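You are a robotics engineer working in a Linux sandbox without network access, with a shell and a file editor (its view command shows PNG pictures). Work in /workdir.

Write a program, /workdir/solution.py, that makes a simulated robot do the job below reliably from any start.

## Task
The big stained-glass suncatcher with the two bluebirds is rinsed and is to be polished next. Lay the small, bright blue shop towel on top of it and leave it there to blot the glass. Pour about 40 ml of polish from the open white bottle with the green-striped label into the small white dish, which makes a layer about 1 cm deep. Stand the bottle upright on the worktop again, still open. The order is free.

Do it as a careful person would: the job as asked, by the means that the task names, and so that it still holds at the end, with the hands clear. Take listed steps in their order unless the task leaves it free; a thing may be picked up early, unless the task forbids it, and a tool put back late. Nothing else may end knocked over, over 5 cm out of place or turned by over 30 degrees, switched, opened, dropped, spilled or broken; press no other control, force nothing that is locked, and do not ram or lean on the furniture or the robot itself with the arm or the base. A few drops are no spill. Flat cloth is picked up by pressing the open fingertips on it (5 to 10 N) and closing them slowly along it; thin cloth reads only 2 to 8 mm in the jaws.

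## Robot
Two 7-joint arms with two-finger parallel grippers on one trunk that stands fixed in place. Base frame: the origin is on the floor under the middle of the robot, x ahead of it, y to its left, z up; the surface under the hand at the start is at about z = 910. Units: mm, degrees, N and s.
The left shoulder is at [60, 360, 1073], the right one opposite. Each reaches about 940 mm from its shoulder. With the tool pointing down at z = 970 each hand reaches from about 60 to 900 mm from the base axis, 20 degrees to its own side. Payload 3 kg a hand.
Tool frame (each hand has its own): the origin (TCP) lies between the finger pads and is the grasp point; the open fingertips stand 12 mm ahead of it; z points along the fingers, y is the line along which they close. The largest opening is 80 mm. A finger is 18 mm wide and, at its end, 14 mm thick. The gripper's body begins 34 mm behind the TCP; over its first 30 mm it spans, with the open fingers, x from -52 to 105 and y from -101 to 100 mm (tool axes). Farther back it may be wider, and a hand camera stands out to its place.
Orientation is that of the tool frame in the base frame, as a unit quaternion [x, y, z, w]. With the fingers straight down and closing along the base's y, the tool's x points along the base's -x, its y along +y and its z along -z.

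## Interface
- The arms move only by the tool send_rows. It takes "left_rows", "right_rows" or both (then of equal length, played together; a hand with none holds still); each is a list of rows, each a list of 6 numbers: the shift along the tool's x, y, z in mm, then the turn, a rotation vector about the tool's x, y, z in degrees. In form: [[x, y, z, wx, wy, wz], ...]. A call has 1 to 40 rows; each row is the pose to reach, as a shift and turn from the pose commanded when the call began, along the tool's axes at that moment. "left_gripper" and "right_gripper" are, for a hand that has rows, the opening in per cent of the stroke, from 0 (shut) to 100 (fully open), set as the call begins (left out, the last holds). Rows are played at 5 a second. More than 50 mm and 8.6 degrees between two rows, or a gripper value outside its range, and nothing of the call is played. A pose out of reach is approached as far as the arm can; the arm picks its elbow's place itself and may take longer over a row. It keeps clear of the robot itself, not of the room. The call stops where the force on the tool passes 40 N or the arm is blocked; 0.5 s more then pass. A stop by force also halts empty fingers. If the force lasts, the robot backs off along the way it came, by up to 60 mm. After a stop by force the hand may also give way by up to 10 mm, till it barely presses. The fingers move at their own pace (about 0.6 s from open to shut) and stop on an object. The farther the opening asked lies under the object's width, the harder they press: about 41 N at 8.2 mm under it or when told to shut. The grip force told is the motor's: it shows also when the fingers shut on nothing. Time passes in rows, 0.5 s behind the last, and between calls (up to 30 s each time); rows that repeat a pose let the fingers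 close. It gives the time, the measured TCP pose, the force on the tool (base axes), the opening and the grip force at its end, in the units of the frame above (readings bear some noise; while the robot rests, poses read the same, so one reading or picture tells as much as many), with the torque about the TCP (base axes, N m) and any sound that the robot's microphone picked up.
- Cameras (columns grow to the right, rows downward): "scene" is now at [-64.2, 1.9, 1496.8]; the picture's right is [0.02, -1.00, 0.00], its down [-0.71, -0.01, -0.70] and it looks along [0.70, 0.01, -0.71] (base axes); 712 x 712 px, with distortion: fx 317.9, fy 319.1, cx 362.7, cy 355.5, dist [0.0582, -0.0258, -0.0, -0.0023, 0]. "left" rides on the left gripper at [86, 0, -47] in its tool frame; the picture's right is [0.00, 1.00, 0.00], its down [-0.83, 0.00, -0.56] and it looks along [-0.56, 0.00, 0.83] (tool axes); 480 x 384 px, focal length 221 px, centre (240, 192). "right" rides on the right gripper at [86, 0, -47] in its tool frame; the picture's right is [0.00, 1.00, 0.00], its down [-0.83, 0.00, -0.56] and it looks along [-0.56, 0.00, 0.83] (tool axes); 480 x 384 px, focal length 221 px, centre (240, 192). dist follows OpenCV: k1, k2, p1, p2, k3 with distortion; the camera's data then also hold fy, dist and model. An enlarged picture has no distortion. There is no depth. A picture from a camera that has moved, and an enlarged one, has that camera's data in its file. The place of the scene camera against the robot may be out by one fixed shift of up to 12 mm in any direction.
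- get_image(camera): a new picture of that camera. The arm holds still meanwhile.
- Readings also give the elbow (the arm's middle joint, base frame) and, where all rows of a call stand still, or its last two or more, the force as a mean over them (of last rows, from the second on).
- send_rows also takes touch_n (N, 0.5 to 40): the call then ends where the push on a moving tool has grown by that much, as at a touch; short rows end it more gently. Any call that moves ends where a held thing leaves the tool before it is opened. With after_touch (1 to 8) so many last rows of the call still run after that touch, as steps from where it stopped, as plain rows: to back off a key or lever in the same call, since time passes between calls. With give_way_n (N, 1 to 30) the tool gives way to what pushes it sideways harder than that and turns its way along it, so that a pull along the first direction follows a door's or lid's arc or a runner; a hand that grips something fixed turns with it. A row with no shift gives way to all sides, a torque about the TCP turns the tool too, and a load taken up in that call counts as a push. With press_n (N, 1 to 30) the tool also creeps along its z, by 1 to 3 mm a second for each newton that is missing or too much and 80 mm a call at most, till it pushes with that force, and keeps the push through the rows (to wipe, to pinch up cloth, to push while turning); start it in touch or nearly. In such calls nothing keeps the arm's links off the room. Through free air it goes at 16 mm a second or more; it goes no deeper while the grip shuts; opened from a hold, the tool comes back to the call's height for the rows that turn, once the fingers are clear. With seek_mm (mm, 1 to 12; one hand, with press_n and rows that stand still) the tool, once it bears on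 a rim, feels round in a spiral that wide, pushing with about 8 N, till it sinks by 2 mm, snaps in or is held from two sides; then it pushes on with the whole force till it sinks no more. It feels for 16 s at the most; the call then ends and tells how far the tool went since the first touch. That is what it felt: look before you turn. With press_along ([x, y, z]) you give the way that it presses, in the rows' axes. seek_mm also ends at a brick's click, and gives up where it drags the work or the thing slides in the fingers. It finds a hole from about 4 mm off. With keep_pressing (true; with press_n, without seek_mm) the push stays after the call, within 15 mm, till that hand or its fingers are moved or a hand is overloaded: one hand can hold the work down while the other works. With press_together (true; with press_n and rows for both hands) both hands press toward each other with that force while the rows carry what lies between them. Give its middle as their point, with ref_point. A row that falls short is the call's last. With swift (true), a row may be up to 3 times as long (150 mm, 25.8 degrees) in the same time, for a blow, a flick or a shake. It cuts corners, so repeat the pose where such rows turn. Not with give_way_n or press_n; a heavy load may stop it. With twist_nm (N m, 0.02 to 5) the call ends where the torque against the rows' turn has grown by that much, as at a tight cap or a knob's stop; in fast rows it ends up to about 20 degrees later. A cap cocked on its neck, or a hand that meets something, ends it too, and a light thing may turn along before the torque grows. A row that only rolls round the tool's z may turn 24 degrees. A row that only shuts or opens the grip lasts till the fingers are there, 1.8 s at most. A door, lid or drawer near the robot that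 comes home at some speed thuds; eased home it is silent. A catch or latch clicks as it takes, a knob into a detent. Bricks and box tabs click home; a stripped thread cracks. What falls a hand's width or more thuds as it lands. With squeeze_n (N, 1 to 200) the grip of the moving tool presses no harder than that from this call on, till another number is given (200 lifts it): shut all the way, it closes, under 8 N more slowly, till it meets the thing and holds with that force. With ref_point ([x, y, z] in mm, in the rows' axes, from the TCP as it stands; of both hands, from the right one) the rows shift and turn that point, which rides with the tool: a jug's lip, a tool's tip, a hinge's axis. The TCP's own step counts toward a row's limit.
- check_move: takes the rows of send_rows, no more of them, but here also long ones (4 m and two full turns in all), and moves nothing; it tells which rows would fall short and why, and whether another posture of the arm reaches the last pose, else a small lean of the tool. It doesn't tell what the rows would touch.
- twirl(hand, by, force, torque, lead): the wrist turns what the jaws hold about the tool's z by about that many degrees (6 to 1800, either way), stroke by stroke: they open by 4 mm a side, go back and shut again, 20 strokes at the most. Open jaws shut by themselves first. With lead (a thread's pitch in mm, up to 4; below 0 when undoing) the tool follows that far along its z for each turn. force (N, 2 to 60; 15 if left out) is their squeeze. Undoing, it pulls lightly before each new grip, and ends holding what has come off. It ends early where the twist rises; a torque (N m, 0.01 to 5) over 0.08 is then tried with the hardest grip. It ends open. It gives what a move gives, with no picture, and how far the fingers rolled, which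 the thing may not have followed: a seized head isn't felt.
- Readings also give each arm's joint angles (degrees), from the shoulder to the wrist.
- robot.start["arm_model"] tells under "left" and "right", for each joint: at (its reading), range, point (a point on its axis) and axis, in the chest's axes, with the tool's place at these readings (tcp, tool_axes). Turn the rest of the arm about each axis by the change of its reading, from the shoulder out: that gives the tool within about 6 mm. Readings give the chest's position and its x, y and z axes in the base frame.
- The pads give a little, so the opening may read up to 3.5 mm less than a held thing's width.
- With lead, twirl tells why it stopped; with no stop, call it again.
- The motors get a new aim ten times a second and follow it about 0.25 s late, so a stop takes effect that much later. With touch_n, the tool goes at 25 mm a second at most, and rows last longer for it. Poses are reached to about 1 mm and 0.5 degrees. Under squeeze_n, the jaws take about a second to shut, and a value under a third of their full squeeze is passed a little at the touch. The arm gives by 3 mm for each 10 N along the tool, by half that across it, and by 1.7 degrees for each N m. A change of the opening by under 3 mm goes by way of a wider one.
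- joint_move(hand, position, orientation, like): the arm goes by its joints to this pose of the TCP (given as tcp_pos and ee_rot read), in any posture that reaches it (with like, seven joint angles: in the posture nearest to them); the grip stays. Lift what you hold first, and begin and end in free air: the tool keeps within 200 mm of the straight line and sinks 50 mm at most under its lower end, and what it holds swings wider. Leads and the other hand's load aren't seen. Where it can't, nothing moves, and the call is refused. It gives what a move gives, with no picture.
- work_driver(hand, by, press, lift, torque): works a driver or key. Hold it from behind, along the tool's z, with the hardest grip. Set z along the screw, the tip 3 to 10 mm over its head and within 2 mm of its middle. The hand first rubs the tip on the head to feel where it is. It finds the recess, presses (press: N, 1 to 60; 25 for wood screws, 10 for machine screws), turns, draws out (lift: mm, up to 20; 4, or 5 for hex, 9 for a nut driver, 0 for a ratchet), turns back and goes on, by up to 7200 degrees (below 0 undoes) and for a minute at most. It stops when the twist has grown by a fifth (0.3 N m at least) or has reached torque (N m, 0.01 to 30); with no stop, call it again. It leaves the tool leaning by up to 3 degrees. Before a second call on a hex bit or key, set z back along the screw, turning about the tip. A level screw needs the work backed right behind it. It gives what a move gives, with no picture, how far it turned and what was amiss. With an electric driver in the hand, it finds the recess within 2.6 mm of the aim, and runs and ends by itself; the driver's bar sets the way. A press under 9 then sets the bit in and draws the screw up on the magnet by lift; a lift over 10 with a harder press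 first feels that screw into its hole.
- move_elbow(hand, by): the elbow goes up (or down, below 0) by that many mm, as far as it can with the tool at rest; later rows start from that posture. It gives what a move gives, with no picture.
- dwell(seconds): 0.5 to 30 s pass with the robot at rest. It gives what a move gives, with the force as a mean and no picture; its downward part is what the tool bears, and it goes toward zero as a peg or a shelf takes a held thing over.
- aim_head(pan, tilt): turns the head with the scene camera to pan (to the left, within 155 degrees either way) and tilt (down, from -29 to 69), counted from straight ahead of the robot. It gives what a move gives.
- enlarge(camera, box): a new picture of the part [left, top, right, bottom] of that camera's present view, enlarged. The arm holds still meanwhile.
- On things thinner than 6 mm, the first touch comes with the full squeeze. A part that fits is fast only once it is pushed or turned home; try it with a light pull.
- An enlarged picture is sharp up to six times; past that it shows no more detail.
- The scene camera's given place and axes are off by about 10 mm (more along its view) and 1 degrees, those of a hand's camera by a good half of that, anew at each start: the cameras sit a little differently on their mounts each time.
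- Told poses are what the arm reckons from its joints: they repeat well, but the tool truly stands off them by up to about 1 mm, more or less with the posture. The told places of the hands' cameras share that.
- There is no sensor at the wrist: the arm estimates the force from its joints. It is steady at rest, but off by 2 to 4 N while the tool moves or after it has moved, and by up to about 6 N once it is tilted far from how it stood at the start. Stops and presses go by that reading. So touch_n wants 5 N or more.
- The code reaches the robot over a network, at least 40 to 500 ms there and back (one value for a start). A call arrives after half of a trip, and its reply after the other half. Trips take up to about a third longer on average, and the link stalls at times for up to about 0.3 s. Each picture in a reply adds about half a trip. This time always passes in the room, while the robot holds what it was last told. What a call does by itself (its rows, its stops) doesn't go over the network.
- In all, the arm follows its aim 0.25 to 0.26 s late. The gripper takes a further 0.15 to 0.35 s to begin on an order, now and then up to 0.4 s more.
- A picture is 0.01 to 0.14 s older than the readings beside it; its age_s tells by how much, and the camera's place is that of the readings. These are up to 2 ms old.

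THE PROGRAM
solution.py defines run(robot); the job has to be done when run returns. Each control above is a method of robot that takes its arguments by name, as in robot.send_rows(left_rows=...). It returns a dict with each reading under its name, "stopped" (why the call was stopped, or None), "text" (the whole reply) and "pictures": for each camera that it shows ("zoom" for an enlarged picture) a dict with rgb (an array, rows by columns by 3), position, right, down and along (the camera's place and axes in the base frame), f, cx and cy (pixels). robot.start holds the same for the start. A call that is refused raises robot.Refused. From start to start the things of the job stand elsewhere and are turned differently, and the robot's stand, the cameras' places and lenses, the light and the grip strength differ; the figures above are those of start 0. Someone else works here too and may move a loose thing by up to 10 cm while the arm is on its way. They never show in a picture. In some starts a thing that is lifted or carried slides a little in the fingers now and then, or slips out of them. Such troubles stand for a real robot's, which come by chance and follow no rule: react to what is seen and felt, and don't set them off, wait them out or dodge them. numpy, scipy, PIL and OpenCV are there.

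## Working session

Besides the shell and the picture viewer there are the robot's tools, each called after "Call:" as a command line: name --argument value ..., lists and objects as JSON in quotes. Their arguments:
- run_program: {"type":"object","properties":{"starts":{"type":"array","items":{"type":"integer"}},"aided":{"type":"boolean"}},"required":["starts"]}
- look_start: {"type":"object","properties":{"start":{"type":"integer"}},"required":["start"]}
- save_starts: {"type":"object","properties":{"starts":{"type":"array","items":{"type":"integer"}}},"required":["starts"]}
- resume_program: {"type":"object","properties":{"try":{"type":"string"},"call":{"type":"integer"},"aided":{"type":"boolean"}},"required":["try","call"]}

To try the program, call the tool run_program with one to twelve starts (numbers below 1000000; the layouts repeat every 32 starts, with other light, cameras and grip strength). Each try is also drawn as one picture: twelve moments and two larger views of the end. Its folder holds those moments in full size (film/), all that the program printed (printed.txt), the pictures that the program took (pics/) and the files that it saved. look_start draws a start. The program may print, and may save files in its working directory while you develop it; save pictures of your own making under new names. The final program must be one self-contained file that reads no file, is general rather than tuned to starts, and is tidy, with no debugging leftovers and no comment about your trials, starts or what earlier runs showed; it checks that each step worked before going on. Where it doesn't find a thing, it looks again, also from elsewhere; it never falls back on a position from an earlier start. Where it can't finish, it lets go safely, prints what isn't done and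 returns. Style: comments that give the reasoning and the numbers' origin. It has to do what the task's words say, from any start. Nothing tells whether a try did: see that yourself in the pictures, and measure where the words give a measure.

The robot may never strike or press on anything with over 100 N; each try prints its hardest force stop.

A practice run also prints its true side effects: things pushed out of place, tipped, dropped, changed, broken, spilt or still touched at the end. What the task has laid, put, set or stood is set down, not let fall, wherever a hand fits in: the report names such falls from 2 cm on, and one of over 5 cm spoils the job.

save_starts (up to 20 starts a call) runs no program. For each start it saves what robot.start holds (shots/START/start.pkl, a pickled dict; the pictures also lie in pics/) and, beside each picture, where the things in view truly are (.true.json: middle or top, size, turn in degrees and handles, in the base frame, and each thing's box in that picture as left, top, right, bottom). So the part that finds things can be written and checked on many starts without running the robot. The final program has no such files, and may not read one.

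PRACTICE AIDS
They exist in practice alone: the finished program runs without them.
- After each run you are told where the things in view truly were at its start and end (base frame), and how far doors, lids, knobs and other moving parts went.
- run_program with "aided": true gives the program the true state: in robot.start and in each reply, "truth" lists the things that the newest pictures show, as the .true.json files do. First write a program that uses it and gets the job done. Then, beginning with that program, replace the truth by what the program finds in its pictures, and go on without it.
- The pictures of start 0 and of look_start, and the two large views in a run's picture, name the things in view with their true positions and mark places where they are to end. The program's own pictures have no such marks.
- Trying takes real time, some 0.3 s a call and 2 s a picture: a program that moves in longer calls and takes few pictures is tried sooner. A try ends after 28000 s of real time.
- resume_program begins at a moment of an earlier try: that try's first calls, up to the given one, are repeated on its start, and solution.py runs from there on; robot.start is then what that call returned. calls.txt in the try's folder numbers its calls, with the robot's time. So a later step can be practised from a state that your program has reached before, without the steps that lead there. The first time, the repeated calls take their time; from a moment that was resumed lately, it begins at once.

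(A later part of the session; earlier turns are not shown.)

Call:
run_program --starts '[193,195,197,201,202,205,208,209,210,211,212,213]'

```text
start 193: the program ran to its end; ended at 251 s after 204 calls; force stops 0; side effects: none; picture: runs/036_start193/film.png
truly, at the start (base frame, mm): shop towel middle [861.0, -64.0, 919.0], its own corners [[791.0, 14.0, 916.0], [796.0, -148.0, 922.0], [934.0, -127.0, 937.0], [931.0, 10.0, 925.0]], 82% lying open; bluebird suncatcher middle [663.0, -282.0, 923.0], turned -88.0 degrees; polish bottle middle [277.0, -32.0, 984.0], turned -83.0 degrees; polish dish middle [298.0, 283.0, 933.0], turned -163.0 degrees; granite worktop top [580.0, 522.0, 910.0], turned -90.0 degrees; fresh paper towel middle [827.0, -200.0, 1393.0], its own corners [[808.0, -87.0, 1289.0], [808.0, -313.0, 1289.0], [895.0, -313.0, 1446.0], [895.0, -87.0, 1446.0]], 42% lying open; mixer tap spout middle [702.0, -475.0, 1188.0], turned to 0.0 degrees (shut 0.0, open 60.0); stained paper towel middle [635.0, 45.0, 911.0], its own corners [[493.0, 155.0, 910.0], [499.0, -72.0, 911.0], [777.0, -65.0, 912.0], [771.0, 162.0, 911.0]], 100% lying open; polish bottle cap middle [350.0, -50.0, 918.0], turned -90.0 degrees; brush pot middle [890.0, 52.0, 960.0], turned -90.0 degrees; stained paper towel middle [640.0, 282.0, 911.0], its own corners [[504.0, 400.0, 910.0], [498.0, 172.0, 910.0], [776.0, 164.0, 911.0], [782.0, 392.0, 910.0]], 100% lying open; tap lever middle [790.0, -535.0, 989.0], turned to 0.0 degrees (shut 0.0, open 40.0)
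truly, at the end (base frame, mm): shop towel middle [656.0, -276.0, 933.0], its own corners [[571.0, -220.0, 936.0], [596.0, -347.0, 936.0], [735.0, -342.0, 928.0], [708.0, -192.0, 943.0]], 77% lying open; bluebird suncatcher middle [663.0, -282.0, 923.0], turned -88.0 degrees; polish bottle middle [276.0, -31.0, 984.0], turned -84.0 degrees; polish dish middle [298.0, 283.0, 933.0], turned -163.0 degrees; granite worktop top [580.0, 522.0, 910.0], turned -90.0 degrees; mixer tap spout middle [702.0, -475.0, 1188.0], turned to 0.0 degrees (shut 0.0, open 60.0); bottle cap middle [486.0, -808.0, 939.0], turned -152.0 degrees
truly, parts that move: mixer tap spout turns from 0 (shut) to 60 (open) degrees: 0 at the start, 0 to 0 on the way, 0 at the end; tap lever turns from 0 (shut) to 40 (open) degrees: 0 at the start, 0 to 0 on the way, 0 at the end; towel unit drawer slides from 0 (shut) to 475 (open) mm: 0 at the start, 0 to 0 on the way, 0 at the end; supply unit drawer slides from 0 (shut) to 475 (open) mm: 0 at the start, 0 to 0 on the way, 0 at the end
Done: pouring the polish and standing the bottle up again
Done: laying the towel on the suncatcher
The dish holds about 40 ml.

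start 195: the program ran to its end; ended at 333 s after 198 calls; force stops 0; side effects: none; picture: runs/036_start195/film.png
truly, at the start (base frame, mm): shop towel middle [861.0, -14.0, 919.0], its own corners [[791.0, 64.0, 916.0], [796.0, -98.0, 922.0], [934.0, -77.0, 937.0], [931.0, 60.0, 925.0]], 82% lying open; bluebird suncatcher middle [663.0, -232.0, 923.0], turned -88.0 degrees; polish bottle middle [325.0, 225.0, 984.0], turned -62.0 degrees; polish dish middle [367.0, 356.0, 933.0], turned 80.0 degrees; granite worktop top [580.0, 572.0, 910.0], turned -90.0 degrees; polish bottle cap middle [350.0, 0.0, 918.0], turned -90.0 degrees; stained paper towel middle [635.0, 95.0, 911.0], its own corners [[493.0, 205.0, 910.0], [499.0, -22.0, 911.0], [777.0, -15.0, 912.0], [771.0, 212.0, 911.0]], 100% lying open; stained paper towel middle [640.0, 332.0, 911.0], its own corners [[504.0, 450.0, 910.0], [498.0, 222.0, 910.0], [776.0, 214.0, 911.0], [782.0, 442.0, 910.0]], 100% lying open; fresh paper towel middle [827.0, -150.0, 1393.0], its own corners [[809.0, -37.0, 1289.0], [808.0, -263.0, 1289.0], [895.0, -263.0, 1446.0], [895.0, -37.0, 1446.0]], 42% lying open; mixer tap spout middle [702.0, -425.0, 1188.0], turned to 0.0 degrees (shut 0.0, open 60.0); heart suncatcher middle [543.0, 520.0, 912.0], turned -82.0 degrees; star suncatcher middle [697.0, 523.0, 912.0], turned -76.0 degrees; diamond suncatcher middle [923.0, 280.0, 1434.0], turned -90.0 degrees; patina bottle cap middle [885.0, 193.0, 1053.0], turned -100.0 degrees; towel unit drawer middle [464.0, 80.0, 788.0], slid to 0.0 (shut 0.0, open 475.0)
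truly, at the end (base frame, mm): shop towel middle [660.0, -225.0, 934.0], its own corners [[585.0, -155.0, 945.0], [591.0, -293.0, 937.0], [731.0, -299.0, 930.0], [725.0, -151.0, 944.0]], 79% lying open; bluebird suncatcher middle [663.0, -232.0, 923.0], turned -88.0 degrees; polish bottle middle [325.0, 226.0, 984.0], turned -60.0 degrees; polish dish middle [367.0, 356.0, 933.0], turned 80.0 degrees; granite worktop top [580.0, 572.0, 910.0], turned -90.0 degrees; mixer tap spout middle [702.0, -425.0, 1188.0], turned to 0.0 degrees (shut 0.0, open 60.0); bottle cap middle [486.0, -758.0, 939.0], turned -152.0 degrees
truly, parts that move: mixer tap spout turns from 0 (shut) to 60 (open) degrees: 0 at the start, 0 to 0 on the way, 0 at the end; towel unit drawer slides from 0 (shut) to 475 (open) mm: 0 at the start, 0 to 0 on the way, 0 at the end; tap lever turns from 0 (shut) to 40 (open) degrees: 0 at the start, 0 to 0 on the way, 0 at the end; supply unit drawer slides from 0 (shut) to 475 (open) mm: 0 at the start, 0 to 0 on the way, 0 at the end
The bottle slid in the fingers; gripping it anew.
Done: pouring the polish and standing the bottle up again
Done: laying the towel on the suncatcher
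The dish holds about 39 ml.

start 197: the program ran to its end; ended at 282 s after 191 calls; force stops 0; side effects: none; picture: runs/036_start197/film.png
truly, at the start (base frame, mm): shop towel middle [861.0, -14.0, 919.0], its own corners [[791.0, 64.0, 916.0], [796.0, -98.0, 922.0], [934.0, -77.0, 937.0], [931.0, 60.0, 925.0]], 82% lying open; bluebird suncatcher middle [663.0, -232.0, 923.0], turned -88.0 degrees; polish bottle middle [369.0, 186.0, 984.0], turned 3.0 degrees; polish dish middle [395.0, 340.0, 933.0], turned 125.0 degrees; granite worktop top [580.0, 572.0, 910.0], turned -90.0 degrees; fresh paper towel middle [827.0, -150.0, 1393.0], its own corners [[809.0, -37.0, 1289.0], [808.0, -263.0, 1289.0], [895.0, -263.0, 1446.0], [895.0, -37.0, 1446.0]], 42% lying open; heart suncatcher middle [543.0, 520.0, 912.0], turned -82.0 degrees; stained paper towel middle [640.0, 332.0, 911.0], its own corners [[504.0, 450.0, 910.0], [498.0, 222.0, 910.0], [776.0, 214.0, 911.0], [782.0, 442.0, 910.0]], 100% lying open; star suncatcher middle [697.0, 523.0, 912.0], turned -76.0 degrees; mixer tap spout middle [702.0, -425.0, 1188.0], turned to 0.0 degrees (shut 0.0, open 60.0); leaf suncatcher middle [569.0, 634.0, 912.0], turned -96.0 degrees; polish bottle cap middle [350.0, 0.0, 918.0], turned -90.0 degrees; patina bottle cap middle [847.0, 250.0, 1053.0], turned -100.0 degrees; stained paper towel middle [635.0, 95.0, 911.0], its own corners [[493.0, 205.0, 910.0], [499.0, -22.0, 911.0], [777.0, -15.0, 912.0], [771.0, 212.0, 911.0]], 100% lying open; flower suncatcher middle [721.0, 648.0, 912.0], turned -110.0 degrees
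truly, at the end (base frame, mm): shop towel middle [657.0, -231.0, 934.0], its own corners [[575.0, -174.0, 942.0], [595.0, -300.0, 935.0], [735.0, -293.0, 927.0], [713.0, -152.0, 944.0]], 73% lying open; bluebird suncatcher middle [663.0, -232.0, 923.0], turned -88.0 degrees; polish bottle middle [372.0, 187.0, 984.0], turned 2.0 degrees; polish dish middle [395.0, 340.0, 933.0], turned 125.0 degrees; granite worktop top [580.0, 572.0, 910.0], turned -90.0 degrees; mixer tap spout middle [702.0, -425.0, 1188.0], turned to 0.0 degrees (shut 0.0, open 60.0); bottle cap middle [486.0, -758.0, 939.0], turned -152.0 degrees
truly, parts that move: mixer tap spout turns from 0 (shut) to 60 (open) degrees: 0 at the start, 0 to 0 on the way, 0 at the end; towel unit drawer slides from 0 (shut) to 475 (open) mm: 0 at the start, 0 to 0 on the way, 0 at the end; tap lever turns from 0 (shut) to 40 (open) degrees: 0 at the start, 0 to 0 on the way, 0 at the end; supply unit drawer slides from 0 (shut) to 475 (open) mm: 0 at the start, 0 to 0 on the way, 0 at the end
Done: pouring the polish and standing the bottle up again
Done: laying the towel on the suncatcher
The dish holds about 44 ml.

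start 201: the program ran to its end; ended at 273 s after 206 calls; force stops 0; side effects: none; picture: runs/036_start201/film.png
truly, at the start (base frame, mm): shop towel middle [911.0, -14.0, 919.0], its own corners [[841.0, 64.0, 916.0], [846.0, -98.0, 922.0], [984.0, -77.0, 937.0], [981.0, 60.0, 925.0]], 82% lying open; bluebird suncatcher middle [713.0, -232.0, 923.0], turned -88.0 degrees; polish bottle middle [493.0, 253.0, 984.0], turned -56.0 degrees; polish dish middle [467.0, 368.0, 933.0], turned -35.0 degrees; granite worktop top [630.0, 572.0, 910.0], turned -90.0 degrees; polish bottle cap middle [400.0, 0.0, 918.0], turned -90.0 degrees; heart suncatcher middle [593.0, 520.0, 912.0], turned -82.0 degrees; stained paper towel middle [690.0, 332.0, 911.0], its own corners [[554.0, 449.0, 910.0], [548.0, 222.0, 910.0], [826.0, 214.0, 911.0], [832.0, 442.0, 910.0]], 100% lying open; leaf suncatcher middle [619.0, 634.0, 912.0], turned -96.0 degrees; star suncatcher middle [747.0, 523.0, 912.0], turned -76.0 degrees; fresh paper towel middle [877.0, -150.0, 1393.0], its own corners [[859.0, -37.0, 1289.0], [858.0, -263.0, 1289.0], [945.0, -263.0, 1446.0], [945.0, -37.0, 1446.0]], 42% lying open; stained paper towel middle [685.0, 95.0, 911.0], its own corners [[543.0, 205.0, 910.0], [549.0, -22.0, 911.0], [827.0, -15.0, 912.0], [821.0, 212.0, 911.0]], 100% lying open; mixer tap spout middle [752.0, -425.0, 1188.0], turned to 0.0 degrees (shut 0.0, open 60.0)
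truly, at the end (base frame, mm): shop towel middle [708.0, -228.0, 934.0], its own corners [[632.0, -160.0, 947.0], [644.0, -300.0, 932.0], [783.0, -296.0, 925.0], [772.0, -155.0, 945.0]], 78% lying open; bluebird suncatcher middle [713.0, -232.0, 923.0], turned -88.0 degrees; polish bottle middle [491.0, 256.0, 984.0], turned -56.0 degrees; polish dish middle [467.0, 368.0, 933.0], turned -35.0 degrees; granite worktop top [630.0, 572.0, 910.0], turned -90.0 degrees; bottle cap middle [536.0, -758.0, 939.0], turned -152.0 degrees; mixer tap spout middle [752.0, -425.0, 1188.0], turned to 0.0 degrees (shut 0.0, open 60.0)
truly, parts that move: mixer tap spout turns from 0 (shut) to 60 (open) degrees: 0 at the start, 0 to 0 on the way, 0 at the end; towel unit drawer slides from 0 (shut) to 475 (open) mm: 0 at the start, 0 to 0 on the way, 0 at the end; tap lever turns from 0 (shut) to 40 (open) degrees: 0 at the start, 0 to 0 on the way, 0 at the end; supply unit drawer slides from 0 (shut) to 475 (open) mm: 0 at the start, 0 to 0 on the way, 0 at the end
Done: pouring the polish and standing the bottle up again
Done: laying the towel on the suncatcher
The dish holds about 45 ml.

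start 202: the program ran to its end; ended at 378 s after 315 calls; force stops 0; side effects: none; picture: runs/036_start202/film.png
truly, at the start (base frame, mm): shop towel middle [861.0, -14.0, 919.0], its own corners [[791.0, 64.0, 916.0], [796.0, -98.0, 922.0], [934.0, -77.0, 937.0], [931.0, 60.0, 925.0]], 82% lying open; bluebird suncatcher middle [663.0, -232.0, 923.0], turned -88.0 degrees; polish bottle middle [303.0, 65.0, 984.0], turned -89.0 degrees; polish dish middle [339.0, 350.0, 933.0], turned 31.0 degrees; granite worktop top [580.0, 572.0, 910.0], turned -90.0 degrees; fresh paper towel middle [827.0, -150.0, 1393.0], its own corners [[809.0, -37.0, 1289.0], [808.0, -263.0, 1289.0], [895.0, -263.0, 1446.0], [895.0, -37.0, 1446.0]], 42% lying open; mixer tap spout middle [702.0, -425.0, 1188.0], turned to 0.0 degrees (shut 0.0, open 60.0); stained paper towel middle [640.0, 332.0, 911.0], its own corners [[504.0, 450.0, 910.0], [498.0, 222.0, 910.0], [776.0, 214.0, 911.0], [782.0, 442.0, 910.0]], 100% lying open; polish bottle cap middle [350.0, 0.0, 918.0], turned -90.0 degrees; heart suncatcher middle [543.0, 520.0, 912.0], turned -82.0 degrees; stained paper towel middle [635.0, 95.0, 911.0], its own corners [[493.0, 205.0, 910.0], [499.0, -22.0, 911.0], [777.0, -15.0, 912.0], [771.0, 212.0, 911.0]], 100% lying open; diamond suncatcher middle [923.0, 280.0, 1434.0], turned -90.0 degrees; star suncatcher middle [697.0, 523.0, 912.0], turned -76.0 degrees; patina bottle cap middle [885.0, 206.0, 1053.0], turned -100.0 degrees
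truly, at the end (base frame, mm): shop towel middle [656.0, -222.0, 933.0], its own corners [[572.0, -162.0, 941.0], [597.0, -298.0, 937.0], [736.0, -287.0, 928.0], [710.0, -138.0, 944.0]], 79% lying open; bluebird suncatcher middle [663.0, -232.0, 923.0], turned -88.0 degrees; polish bottle middle [305.0, 64.0, 984.0], turned -87.0 degrees; polish dish middle [339.0, 350.0, 933.0], turned 31.0 degrees; granite worktop top [580.0, 572.0, 910.0], turned -90.0 degrees; mixer tap spout middle [702.0, -425.0, 1188.0], turned to 0.0 degrees (shut 0.0, open 60.0); bottle cap middle [486.0, -758.0, 939.0], turned -152.0 degrees
truly, parts that move: mixer tap spout turns from 0 (shut) to 60 (open) degrees: 0 at the start, 0 to 0 on the way, 0 at the end; towel unit drawer slides from 0 (shut) to 475 (open) mm: 0 at the start, 0 to 0 on the way, 0 at the end; tap lever turns from 0 (shut) to 40 (open) degrees: 0 at the start, 0 to 0 on the way, 0 at the end; supply unit drawer slides from 0 (shut) to 475 (open) mm: 0 at the start, 0 to 0 on the way, 0 at the end
The bottle slid in the fingers; gripping it anew.
The bottle slid in the fingers; gripping it anew.
Done: pouring the polish and standing the bottle up again
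Done: laying the towel on the suncatcher
The dish holds about 42 ml.

start 205: the program ran to its end; ended at 317 s after 268 calls; force stops 0; side effects: none; picture: runs/036_start205/film.png
truly, at the start (base frame, mm): shop towel middle [911.0, -14.0, 919.0], its own corners [[841.0, 64.0, 916.0], [846.0, -98.0, 922.0], [984.0, -76.0, 937.0], [981.0, 60.0, 925.0]], 82% lying open; bluebird suncatcher middle [713.0, -232.0, 923.0], turned -88.0 degrees; polish bottle middle [477.0, 48.0, 984.0], turned 171.0 degrees; polish dish middle [408.0, 424.0, 933.0], turned -74.0 degrees; granite worktop top [629.0, 573.0, 910.0], turned -90.0 degrees; heart suncatcher middle [593.0, 520.0, 912.0], turned -82.0 degrees; stained paper towel middle [690.0, 332.0, 911.0], its own corners [[554.0, 450.0, 910.0], [548.0, 222.0, 910.0], [826.0, 214.0, 911.0], [832.0, 442.0, 910.0]], 100% lying open; polish bottle cap middle [400.0, 0.0, 918.0], turned -90.0 degrees; fresh paper towel middle [877.0, -150.0, 1393.0], its own corners [[859.0, -37.0, 1289.0], [858.0, -263.0, 1289.0], [945.0, -263.0, 1446.0], [945.0, -37.0, 1446.0]], 42% lying open; mixer tap spout middle [752.0, -425.0, 1188.0], turned to 0.0 degrees (shut 0.0, open 60.0); star suncatcher middle [747.0, 523.0, 912.0], turned -76.0 degrees; leaf suncatcher middle [619.0, 635.0, 912.0], turned -96.0 degrees
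truly, at the end (base frame, mm): shop towel middle [707.0, -231.0, 933.0], its own corners [[625.0, -170.0, 940.0], [643.0, -300.0, 930.0], [782.0, -300.0, 924.0], [764.0, -152.0, 944.0]], 75% lying open; bluebird suncatcher middle [713.0, -232.0, 923.0], turned -88.0 degrees; polish bottle middle [477.0, 48.0, 984.0], turned 170.0 degrees; polish dish middle [408.0, 424.0, 933.0], turned -74.0 degrees; granite worktop top [629.0, 573.0, 910.0], turned -90.0 degrees; bottle cap middle [536.0, -758.0, 939.0], turned -152.0 degrees; mixer tap spout middle [752.0, -425.0, 1188.0], turned to 0.0 degrees (shut 0.0, open 60.0)
truly, parts that move: mixer tap spout turns from 0 (shut) to 60 (open) degrees: 0 at the start, 0 to 0 on the way, 0 at the end; towel unit drawer slides from 0 (shut) to 475 (open) mm: 0 at the start, 0 to 0 on the way, 0 at the end; tap lever turns from 0 (shut) to 40 (open) degrees: 0 at the start, 0 to 0 on the way, 0 at the end; supply unit drawer slides from 0 (shut) to 475 (open) mm: 0 at the start, 0 to 0 on the way, 0 at the end
Done: pouring the polish and standing the bottle up again
Done: laying the towel on the suncatcher
The dish holds about 39 ml.

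start 208: the program ran to its end; ended at 311 s after 253 calls; force stops 0; side effects: none; picture: runs/036_start208/film.png
truly, at the start (base frame, mm): shop towel middle [861.0, 36.0, 919.0], its own corners [[791.0, 114.0, 916.0], [796.0, -48.0, 922.0], [934.0, -27.0, 937.0], [931.0, 110.0, 925.0]], 82% lying open; bluebird suncatcher middle [663.0, -182.0, 923.0], turned -88.0 degrees; polish bottle middle [427.0, 262.0, 984.0], turned -116.0 degrees; polish dish middle [304.0, 299.0, 933.0], turned -51.0 degrees; granite worktop top [580.0, 622.0, 910.0], turned -90.0 degrees; fresh paper towel middle [827.0, -100.0, 1393.0], its own corners [[809.0, 13.0, 1289.0], [808.0, -213.0, 1289.0], [895.0, -213.0, 1446.0], [895.0, 13.0, 1446.0]], 42% lying open; mixer tap spout middle [702.0, -375.0, 1188.0], turned to 0.0 degrees (shut 0.0, open 60.0); heart suncatcher middle [543.0, 570.0, 912.0], turned -82.0 degrees; stained paper towel middle [640.0, 382.0, 911.0], its own corners [[504.0, 500.0, 910.0], [498.0, 272.0, 910.0], [776.0, 264.0, 911.0], [782.0, 492.0, 910.0]], 100% lying open; star suncatcher middle [697.0, 573.0, 912.0], turned -76.0 degrees; leaf suncatcher middle [569.0, 684.0, 912.0], turned -96.0 degrees; supply unit drawer middle [464.0, 530.0, 788.0], slid to 0.0 (shut 0.0, open 475.0)
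truly, at the end (base frame, mm): shop towel middle [657.0, -176.0, 933.0], its own corners [[575.0, -116.0, 941.0], [596.0, -250.0, 936.0], [735.0, -241.0, 928.0], [713.0, -97.0, 945.0]], 77% lying open; bluebird suncatcher middle [663.0, -182.0, 923.0], turned -88.0 degrees; polish bottle middle [428.0, 260.0, 984.0], turned -123.0 degrees; polish dish middle [304.0, 299.0, 933.0], turned -51.0 degrees; granite worktop top [580.0, 622.0, 910.0], turned -90.0 degrees; bottle cap middle [486.0, -708.0, 939.0], turned -152.0 degrees; mixer tap spout middle [702.0, -375.0, 1188.0], turned to 0.0 degrees (shut 0.0, open 60.0)
truly, parts that move: mixer tap spout turns from 0 (shut) to 60 (open) degrees: 0 at the start, 0 to 0 on the way, 0 at the end; supply unit drawer slides from 0 (shut) to 475 (open) mm: 0 at the start, 0 to 0 on the way, 0 at the end; towel unit drawer slides from 0 (shut) to 475 (open) mm: 0 at the start, 0 to 0 on the way, 0 at the end; tap lever turns from 0 (shut) to 40 (open) degrees: 0 at the start, 0 to 0 on the way, 0 at the end
The bottle slid in the fingers; gripping it anew.
Done: pouring the polish and standing the bottle up again
Done: laying the towel on the suncatcher
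The dish holds about 48 ml.

start 209: the program ran to its end; ended at 299 s after 219 calls; force stops 0; side effects: none; picture: runs/036_start209/film.png
truly, at the start (base frame, mm): shop towel middle [911.0, 36.0, 919.0], its own corners [[841.0, 114.0, 916.0], [846.0, -48.0, 922.0], [984.0, -27.0, 937.0], [981.0, 110.0, 925.0]], 82% lying open; bluebird suncatcher middle [713.0, -182.0, 923.0], turned -88.0 degrees; polish bottle middle [418.0, 289.0, 984.0], turned 15.0 degrees; polish dish middle [441.0, 499.0, 933.0], turned -65.0 degrees; granite worktop top [630.0, 622.0, 910.0], turned -90.0 degrees; fresh paper towel middle [877.0, -100.0, 1393.0], its own corners [[859.0, 13.0, 1289.0], [858.0, -213.0, 1289.0], [945.0, -213.0, 1446.0], [945.0, 13.0, 1446.0]], 42% lying open; polish bottle cap middle [400.0, 50.0, 918.0], turned -90.0 degrees; mixer tap spout middle [752.0, -375.0, 1188.0], turned to 0.0 degrees (shut 0.0, open 60.0); heart suncatcher middle [593.0, 570.0, 912.0], turned -82.0 degrees; stained paper towel middle [690.0, 382.0, 911.0], its own corners [[554.0, 499.0, 910.0], [548.0, 272.0, 910.0], [826.0, 264.0, 911.0], [832.0, 492.0, 910.0]], 100% lying open; stained paper towel middle [685.0, 145.0, 911.0], its own corners [[543.0, 255.0, 910.0], [549.0, 28.0, 911.0], [827.0, 35.0, 912.0], [821.0, 262.0, 911.0]], 100% lying open
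truly, at the end (base frame, mm): shop towel middle [708.0, -178.0, 934.0], its own corners [[626.0, -118.0, 941.0], [651.0, -251.0, 940.0], [787.0, -239.0, 926.0], [764.0, -99.0, 944.0]], 75% lying open; bluebird suncatcher middle [713.0, -182.0, 923.0], turned -88.0 degrees; polish bottle middle [418.0, 288.0, 984.0], turned 15.0 degrees; polish dish middle [441.0, 499.0, 933.0], turned -65.0 degrees; granite worktop top [630.0, 622.0, 910.0], turned -90.0 degrees; bottle cap middle [536.0, -708.0, 939.0], turned -152.0 degrees
truly, parts that move: mixer tap spout turns from 0 (shut) to 60 (open) degrees: 0 at the start, 0 to 0 on the way, 0 at the end; towel unit drawer slides from 0 (shut) to 475 (open) mm: 0 at the start, 0 to 0 on the way, 0 at the end; tap lever turns from 0 (shut) to 40 (open) degrees: 0 at the start, 0 to 0 on the way, 0 at the end; supply unit drawer slides from 0 (shut) to 475 (open) mm: 0 at the start, 0 to 0 on the way, 0 at the end
Done: pouring the polish and standing the bottle up again
Done: laying the towel on the suncatcher
The dish holds about 37 ml.

start 210: the program ran to its end; ended at 284 s after 224 calls; force stops 0; side effects: none; picture: runs/036_start210/film.png
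truly, at the start (base frame, mm): shop towel middle [911.0, -14.0, 919.0], its own corners [[841.0, 64.0, 916.0], [846.0, -98.0, 922.0], [984.0, -77.0, 937.0], [981.0, 60.0, 925.0]], 82% lying open; bluebird suncatcher middle [713.0, -232.0, 923.0], turned -88.0 degrees; polish bottle middle [501.0, 219.0, 984.0], turned -62.0 degrees; polish dish middle [477.0, 369.0, 933.0], turned -85.0 degrees; granite worktop top [630.0, 572.0, 910.0], turned -90.0 degrees; polish bottle cap middle [400.0, 0.0, 918.0], turned -90.0 degrees; fresh paper towel middle [877.0, -150.0, 1393.0], its own corners [[859.0, -37.0, 1289.0], [858.0, -263.0, 1289.0], [945.0, -263.0, 1446.0], [945.0, -37.0, 1446.0]], 42% lying open; heart suncatcher middle [593.0, 520.0, 912.0], turned -82.0 degrees; stained paper towel middle [690.0, 332.0, 911.0], its own corners [[554.0, 449.0, 910.0], [548.0, 222.0, 910.0], [826.0, 214.0, 911.0], [832.0, 442.0, 910.0]], 100% lying open; mixer tap spout middle [752.0, -425.0, 1188.0], turned to 0.0 degrees (shut 0.0, open 60.0); stained paper towel middle [685.0, 95.0, 911.0], its own corners [[543.0, 205.0, 910.0], [549.0, -22.0, 911.0], [827.0, -15.0, 912.0], [821.0, 212.0, 911.0]], 100% lying open
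truly, at the end (base frame, mm): shop towel middle [708.0, -232.0, 934.0], its own corners [[628.0, -171.0, 943.0], [644.0, -299.0, 933.0], [784.0, -300.0, 926.0], [767.0, -156.0, 944.0]], 74% lying open; bluebird suncatcher middle [713.0, -232.0, 923.0], turned -88.0 degrees; polish bottle middle [502.0, 218.0, 984.0], turned -62.0 degrees; polish dish middle [477.0, 369.0, 933.0], turned -85.0 degrees; granite worktop top [630.0, 572.0, 910.0], turned -90.0 degrees; bottle cap middle [536.0, -758.0, 939.0], turned -152.0 degrees; mixer tap spout middle [752.0, -425.0, 1188.0], turned to 0.0 degrees (shut 0.0, open 60.0)
truly, parts that move: mixer tap spout turns from 0 (shut) to 60 (open) degrees: 0 at the start, 0 to 0 on the way, 0 at the end; towel unit drawer slides from 0 (shut) to 475 (open) mm: 0 at the start, 0 to 0 on the way, 0 at the end; tap lever turns from 0 (shut) to 40 (open) degrees: 0 at the start, 0 to 0 on the way, 0 at the end; supply unit drawer slides from 0 (shut) to 475 (open) mm: 0 at the start, 0 to 0 on the way, 0 at the end
Done: pouring the polish and standing the bottle up again
Done: laying the towel on the suncatcher
The dish holds about 45 ml.

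start 211: the program ran to its end; ended at 338 s after 256 calls; force stops 0; side effects: none; picture: runs/036_start211/film.png
truly, at the start (base frame, mm): shop towel middle [861.0, -14.0, 919.0], its own corners [[791.0, 64.0, 916.0], [796.0, -98.0, 922.0], [934.0, -77.0, 937.0], [931.0, 60.0, 925.0]], 82% lying open; bluebird suncatcher middle [663.0, -232.0, 923.0], turned -88.0 degrees; polish bottle middle [444.0, 75.0, 984.0], turned 169.0 degrees; polish dish middle [414.0, 422.0, 933.0], turned -14.0 degrees; granite worktop top [580.0, 572.0, 910.0], turned -90.0 degrees; fresh paper towel middle [827.0, -150.0, 1393.0], its own corners [[809.0, -37.0, 1289.0], [808.0, -263.0, 1289.0], [895.0, -263.0, 1446.0], [895.0, -37.0, 1446.0]], 42% lying open; polish bottle cap middle [350.0, 0.0, 918.0], turned -90.0 degrees; stained paper towel middle [635.0, 95.0, 911.0], its own corners [[493.0, 205.0, 910.0], [499.0, -22.0, 911.0], [777.0, -15.0, 912.0], [771.0, 212.0, 911.0]], 100% lying open; heart suncatcher middle [543.0, 520.0, 912.0], turned -82.0 degrees; stained paper towel middle [640.0, 332.0, 911.0], its own corners [[504.0, 450.0, 910.0], [498.0, 222.0, 910.0], [776.0, 214.0, 911.0], [782.0, 442.0, 910.0]], 100% lying open; mixer tap spout middle [702.0, -425.0, 1188.0], turned to 0.0 degrees (shut 0.0, open 60.0)
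truly, at the end (base frame, mm): shop towel middle [656.0, -227.0, 934.0], its own corners [[572.0, -170.0, 938.0], [597.0, -302.0, 934.0], [736.0, -289.0, 926.0], [709.0, -146.0, 944.0]], 76% lying open; bluebird suncatcher middle [663.0, -232.0, 923.0], turned -88.0 degrees; polish bottle middle [443.0, 76.0, 984.0], turned 168.0 degrees; polish dish middle [414.0, 422.0, 933.0], turned -14.0 degrees; granite worktop top [580.0, 572.0, 910.0], turned -90.0 degrees; mixer tap spout middle [702.0, -425.0, 1188.0], turned to 0.0 degrees (shut 0.0, open 60.0); bottle cap middle [486.0, -758.0, 939.0], turned -152.0 degrees
truly, parts that move: mixer tap spout turns from 0 (shut) to 60 (open) degrees: 0 at the start, 0 to 0 on the way, 0 at the end; towel unit drawer slides from 0 (shut) to 475 (open) mm: 0 at the start, 0 to 0 on the way, 0 at the end; tap lever turns from 0 (shut) to 40 (open) degrees: 0 at the start, 0 to 0 on the way, 0 at the end; supply unit drawer slides from 0 (shut) to 475 (open) mm: 0 at the start, 0 to 0 on the way, 0 at the end
Done: pouring the polish and standing the bottle up again
Done: laying the towel on the suncatcher
The dish holds about 39 ml.

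start 212: the program ran to its end; ended at 485 s after 301 calls; force stops 0; side effects: none; picture: runs/036_start212/film.png
truly, at the start (base frame, mm): shop towel middle [861.0, -164.0, 919.0], its own corners [[791.0, -86.0, 916.0], [796.0, -248.0, 922.0], [934.0, -227.0, 937.0], [931.0, -90.0, 925.0]], 82% lying open; bluebird suncatcher middle [663.0, -382.0, 923.0], turned -88.0 degrees; polish bottle middle [265.0, -6.0, 984.0], turned -127.0 degrees; polish dish middle [385.0, 327.0, 933.0], turned -14.0 degrees; granite worktop top [580.0, 422.0, 910.0], turned -90.0 degrees; heart suncatcher middle [543.0, 370.0, 912.0], turned -82.0 degrees; stained paper towel middle [640.0, 182.0, 911.0], its own corners [[504.0, 300.0, 910.0], [498.0, 72.0, 910.0], [776.0, 64.0, 911.0], [782.0, 292.0, 910.0]], 100% lying open; polish bottle cap middle [350.0, -150.0, 918.0], turned -90.0 degrees; fresh paper towel middle [827.0, -300.0, 1393.0], its own corners [[808.0, -187.0, 1289.0], [808.0, -413.0, 1289.0], [895.0, -413.0, 1446.0], [895.0, -187.0, 1446.0]], 42% lying open; leaf suncatcher middle [569.0, 484.0, 912.0], turned -96.0 degrees; star suncatcher middle [697.0, 373.0, 912.0], turned -76.0 degrees; mixer tap spout middle [702.0, -575.0, 1188.0], turned to 0.0 degrees (shut 0.0, open 60.0); fresh paper towel middle [875.0, -300.0, 1380.0], its own corners [[895.0, -187.0, 1446.0], [895.0, -413.0, 1446.0], [810.0, -413.0, 1400.0], [810.0, -187.0, 1400.0]], 51% lying open; stained paper towel middle [635.0, -55.0, 911.0], its own corners [[493.0, 55.0, 910.0], [499.0, -172.0, 911.0], [777.0, -165.0, 912.0], [771.0, 62.0, 911.0]], 100% lying open; supply unit drawer middle [464.0, 330.0, 788.0], slid to 0.0 (shut 0.0, open 475.0)
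truly, at the end (base frame, mm): shop towel middle [654.0, -375.0, 934.0], its own corners [[565.0, -324.0, 941.0], [599.0, -453.0, 935.0], [738.0, -435.0, 928.0], [700.0, -287.0, 943.0]], 77% lying open; bluebird suncatcher middle [663.0, -382.0, 923.0], turned -88.0 degrees; polish bottle middle [448.0, 264.0, 984.0], turned -123.0 degrees; polish dish middle [332.0, 324.0, 933.0], turned -16.0 degrees; granite worktop top [580.0, 422.0, 910.0], turned -90.0 degrees; mixer tap spout middle [702.0, -575.0, 1188.0], turned to 0.0 degrees (shut 0.0, open 60.0)
truly, parts that move: mixer tap spout turns from 0 (shut) to 60 (open) degrees: 0 at the start, 0 to 0 on the way, 0 at the end; supply unit drawer slides from 0 (shut) to 475 (open) mm: 0 at the start, 0 to 0 on the way, 0 at the end; towel unit drawer slides from 0 (shut) to 475 (open) mm: 0 at the start, 0 to 0 on the way, 0 at the end; tap lever turns from 0 (shut) to 40 (open) degrees: 0 at the start, 0 to 0 on the way, 0 at the end
The bottle slid in the fingers; gripping it anew.
While pouring the polish and standing the bottle up again: the dish is not where it was.
Done: pouring the polish and standing the bottle up again
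Done: laying the towel on the suncatcher
The dish holds about 44 ml.

start 213: the program ran to its end; ended at 429 s after 315 calls; force stops 0; side effects: none; picture: runs/036_start213/film.png
truly, at the start (base frame, mm): shop towel middle [911.0, -14.0, 919.0], its own corners [[841.0, 64.0, 916.0], [846.0, -98.0, 922.0], [984.0, -77.0, 937.0], [981.0, 60.0, 925.0]], 82% lying open; bluebird suncatcher middle [713.0, -232.0, 923.0], turned -88.0 degrees; polish bottle middle [486.0, -10.0, 984.0], turned 54.0 degrees; polish dish middle [461.0, 360.0, 933.0], turned 136.0 degrees; granite worktop top [630.0, 572.0, 910.0], turned -90.0 degrees; mixer tap spout middle [752.0, -425.0, 1188.0], turned to 0.0 degrees (shut 0.0, open 60.0); fresh paper towel middle [877.0, -150.0, 1393.0], its own corners [[859.0, -37.0, 1289.0], [858.0, -263.0, 1289.0], [945.0, -263.0, 1446.0], [945.0, -37.0, 1446.0]], 42% lying open; heart suncatcher middle [593.0, 520.0, 912.0], turned -82.0 degrees; stained paper towel middle [690.0, 332.0, 911.0], its own corners [[554.0, 449.0, 910.0], [548.0, 222.0, 910.0], [826.0, 214.0, 911.0], [832.0, 442.0, 910.0]], 100% lying open; star suncatcher middle [747.0, 523.0, 912.0], turned -76.0 degrees; leaf suncatcher middle [619.0, 634.0, 912.0], turned -96.0 degrees; supply unit drawer middle [514.0, 480.0, 788.0], slid to 0.0 (shut 0.0, open 475.0); stained paper towel middle [685.0, 95.0, 911.0], its own corners [[543.0, 205.0, 910.0], [549.0, -22.0, 911.0], [827.0, -15.0, 912.0], [821.0, 212.0, 911.0]], 100% lying open; polish bottle cap middle [400.0, 0.0, 918.0], turned -90.0 degrees
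truly, at the end (base frame, mm): shop towel middle [710.0, -224.0, 933.0], its own corners [[637.0, -155.0, 948.0], [644.0, -296.0, 932.0], [784.0, -292.0, 925.0], [776.0, -153.0, 944.0]], 76% lying open; bluebird suncatcher middle [713.0, -232.0, 923.0], turned -88.0 degrees; polish bottle middle [489.0, -4.0, 984.0], turned 45.0 degrees; polish dish middle [461.0, 360.0, 933.0], turned 136.0 degrees; granite worktop top [630.0, 572.0, 910.0], turned -90.0 degrees; bottle cap middle [536.0, -758.0, 939.0], turned -152.0 degrees; mixer tap spout middle [752.0, -425.0, 1188.0], turned to 0.0 degrees (shut 0.0, open 60.0)
truly, parts that move: mixer tap spout turns from 0 (shut) to 60 (open) degrees: 0 at the start, 0 to 0 on the way, 0 at the end; supply unit drawer slides from 0 (shut) to 475 (open) mm: 0 at the start, 0 to 0 on the way, 0 at the end; towel unit drawer slides from 0 (shut) to 475 (open) mm: 0 at the start, 0 to 0 on the way, 0 at the end; tap lever turns from 0 (shut) to 40 (open) degrees: 0 at the start, 0 to 0 on the way, 0 at the end
The bottle slid in the fingers; gripping it anew.
The bottle slid in the fingers; gripping it anew.
Done: pouring the polish and standing the bottle up again
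Done: laying the towel on the suncatcher
The dish holds about 37 ml.
```

```bash
cd /workdir && cmp solution.py v/final_b.py && echo same && wc -l solution.py && ls runs | tail -15 && ls runs/036_start212 && cat runs/036_start212/printed.txt
```

```text
same
1287 solution.py
035_start204
035_start206
035_start207
036_start193
036_start195
036_start197
036_start201
036_start202
036_start205
036_start208
036_start209
036_start210
036_start211
036_start212
036_start213
calls.txt
film
film.png
pics
printed.txt
solution.py
The bottle slid in the fingers; gripping it anew.
While pouring the polish and standing the bottle up again: the dish is not where it was.
Done: pouring the polish and standing the bottle up again
Done: laying the towel on the suncatcher
The dish holds about 44 ml.
```

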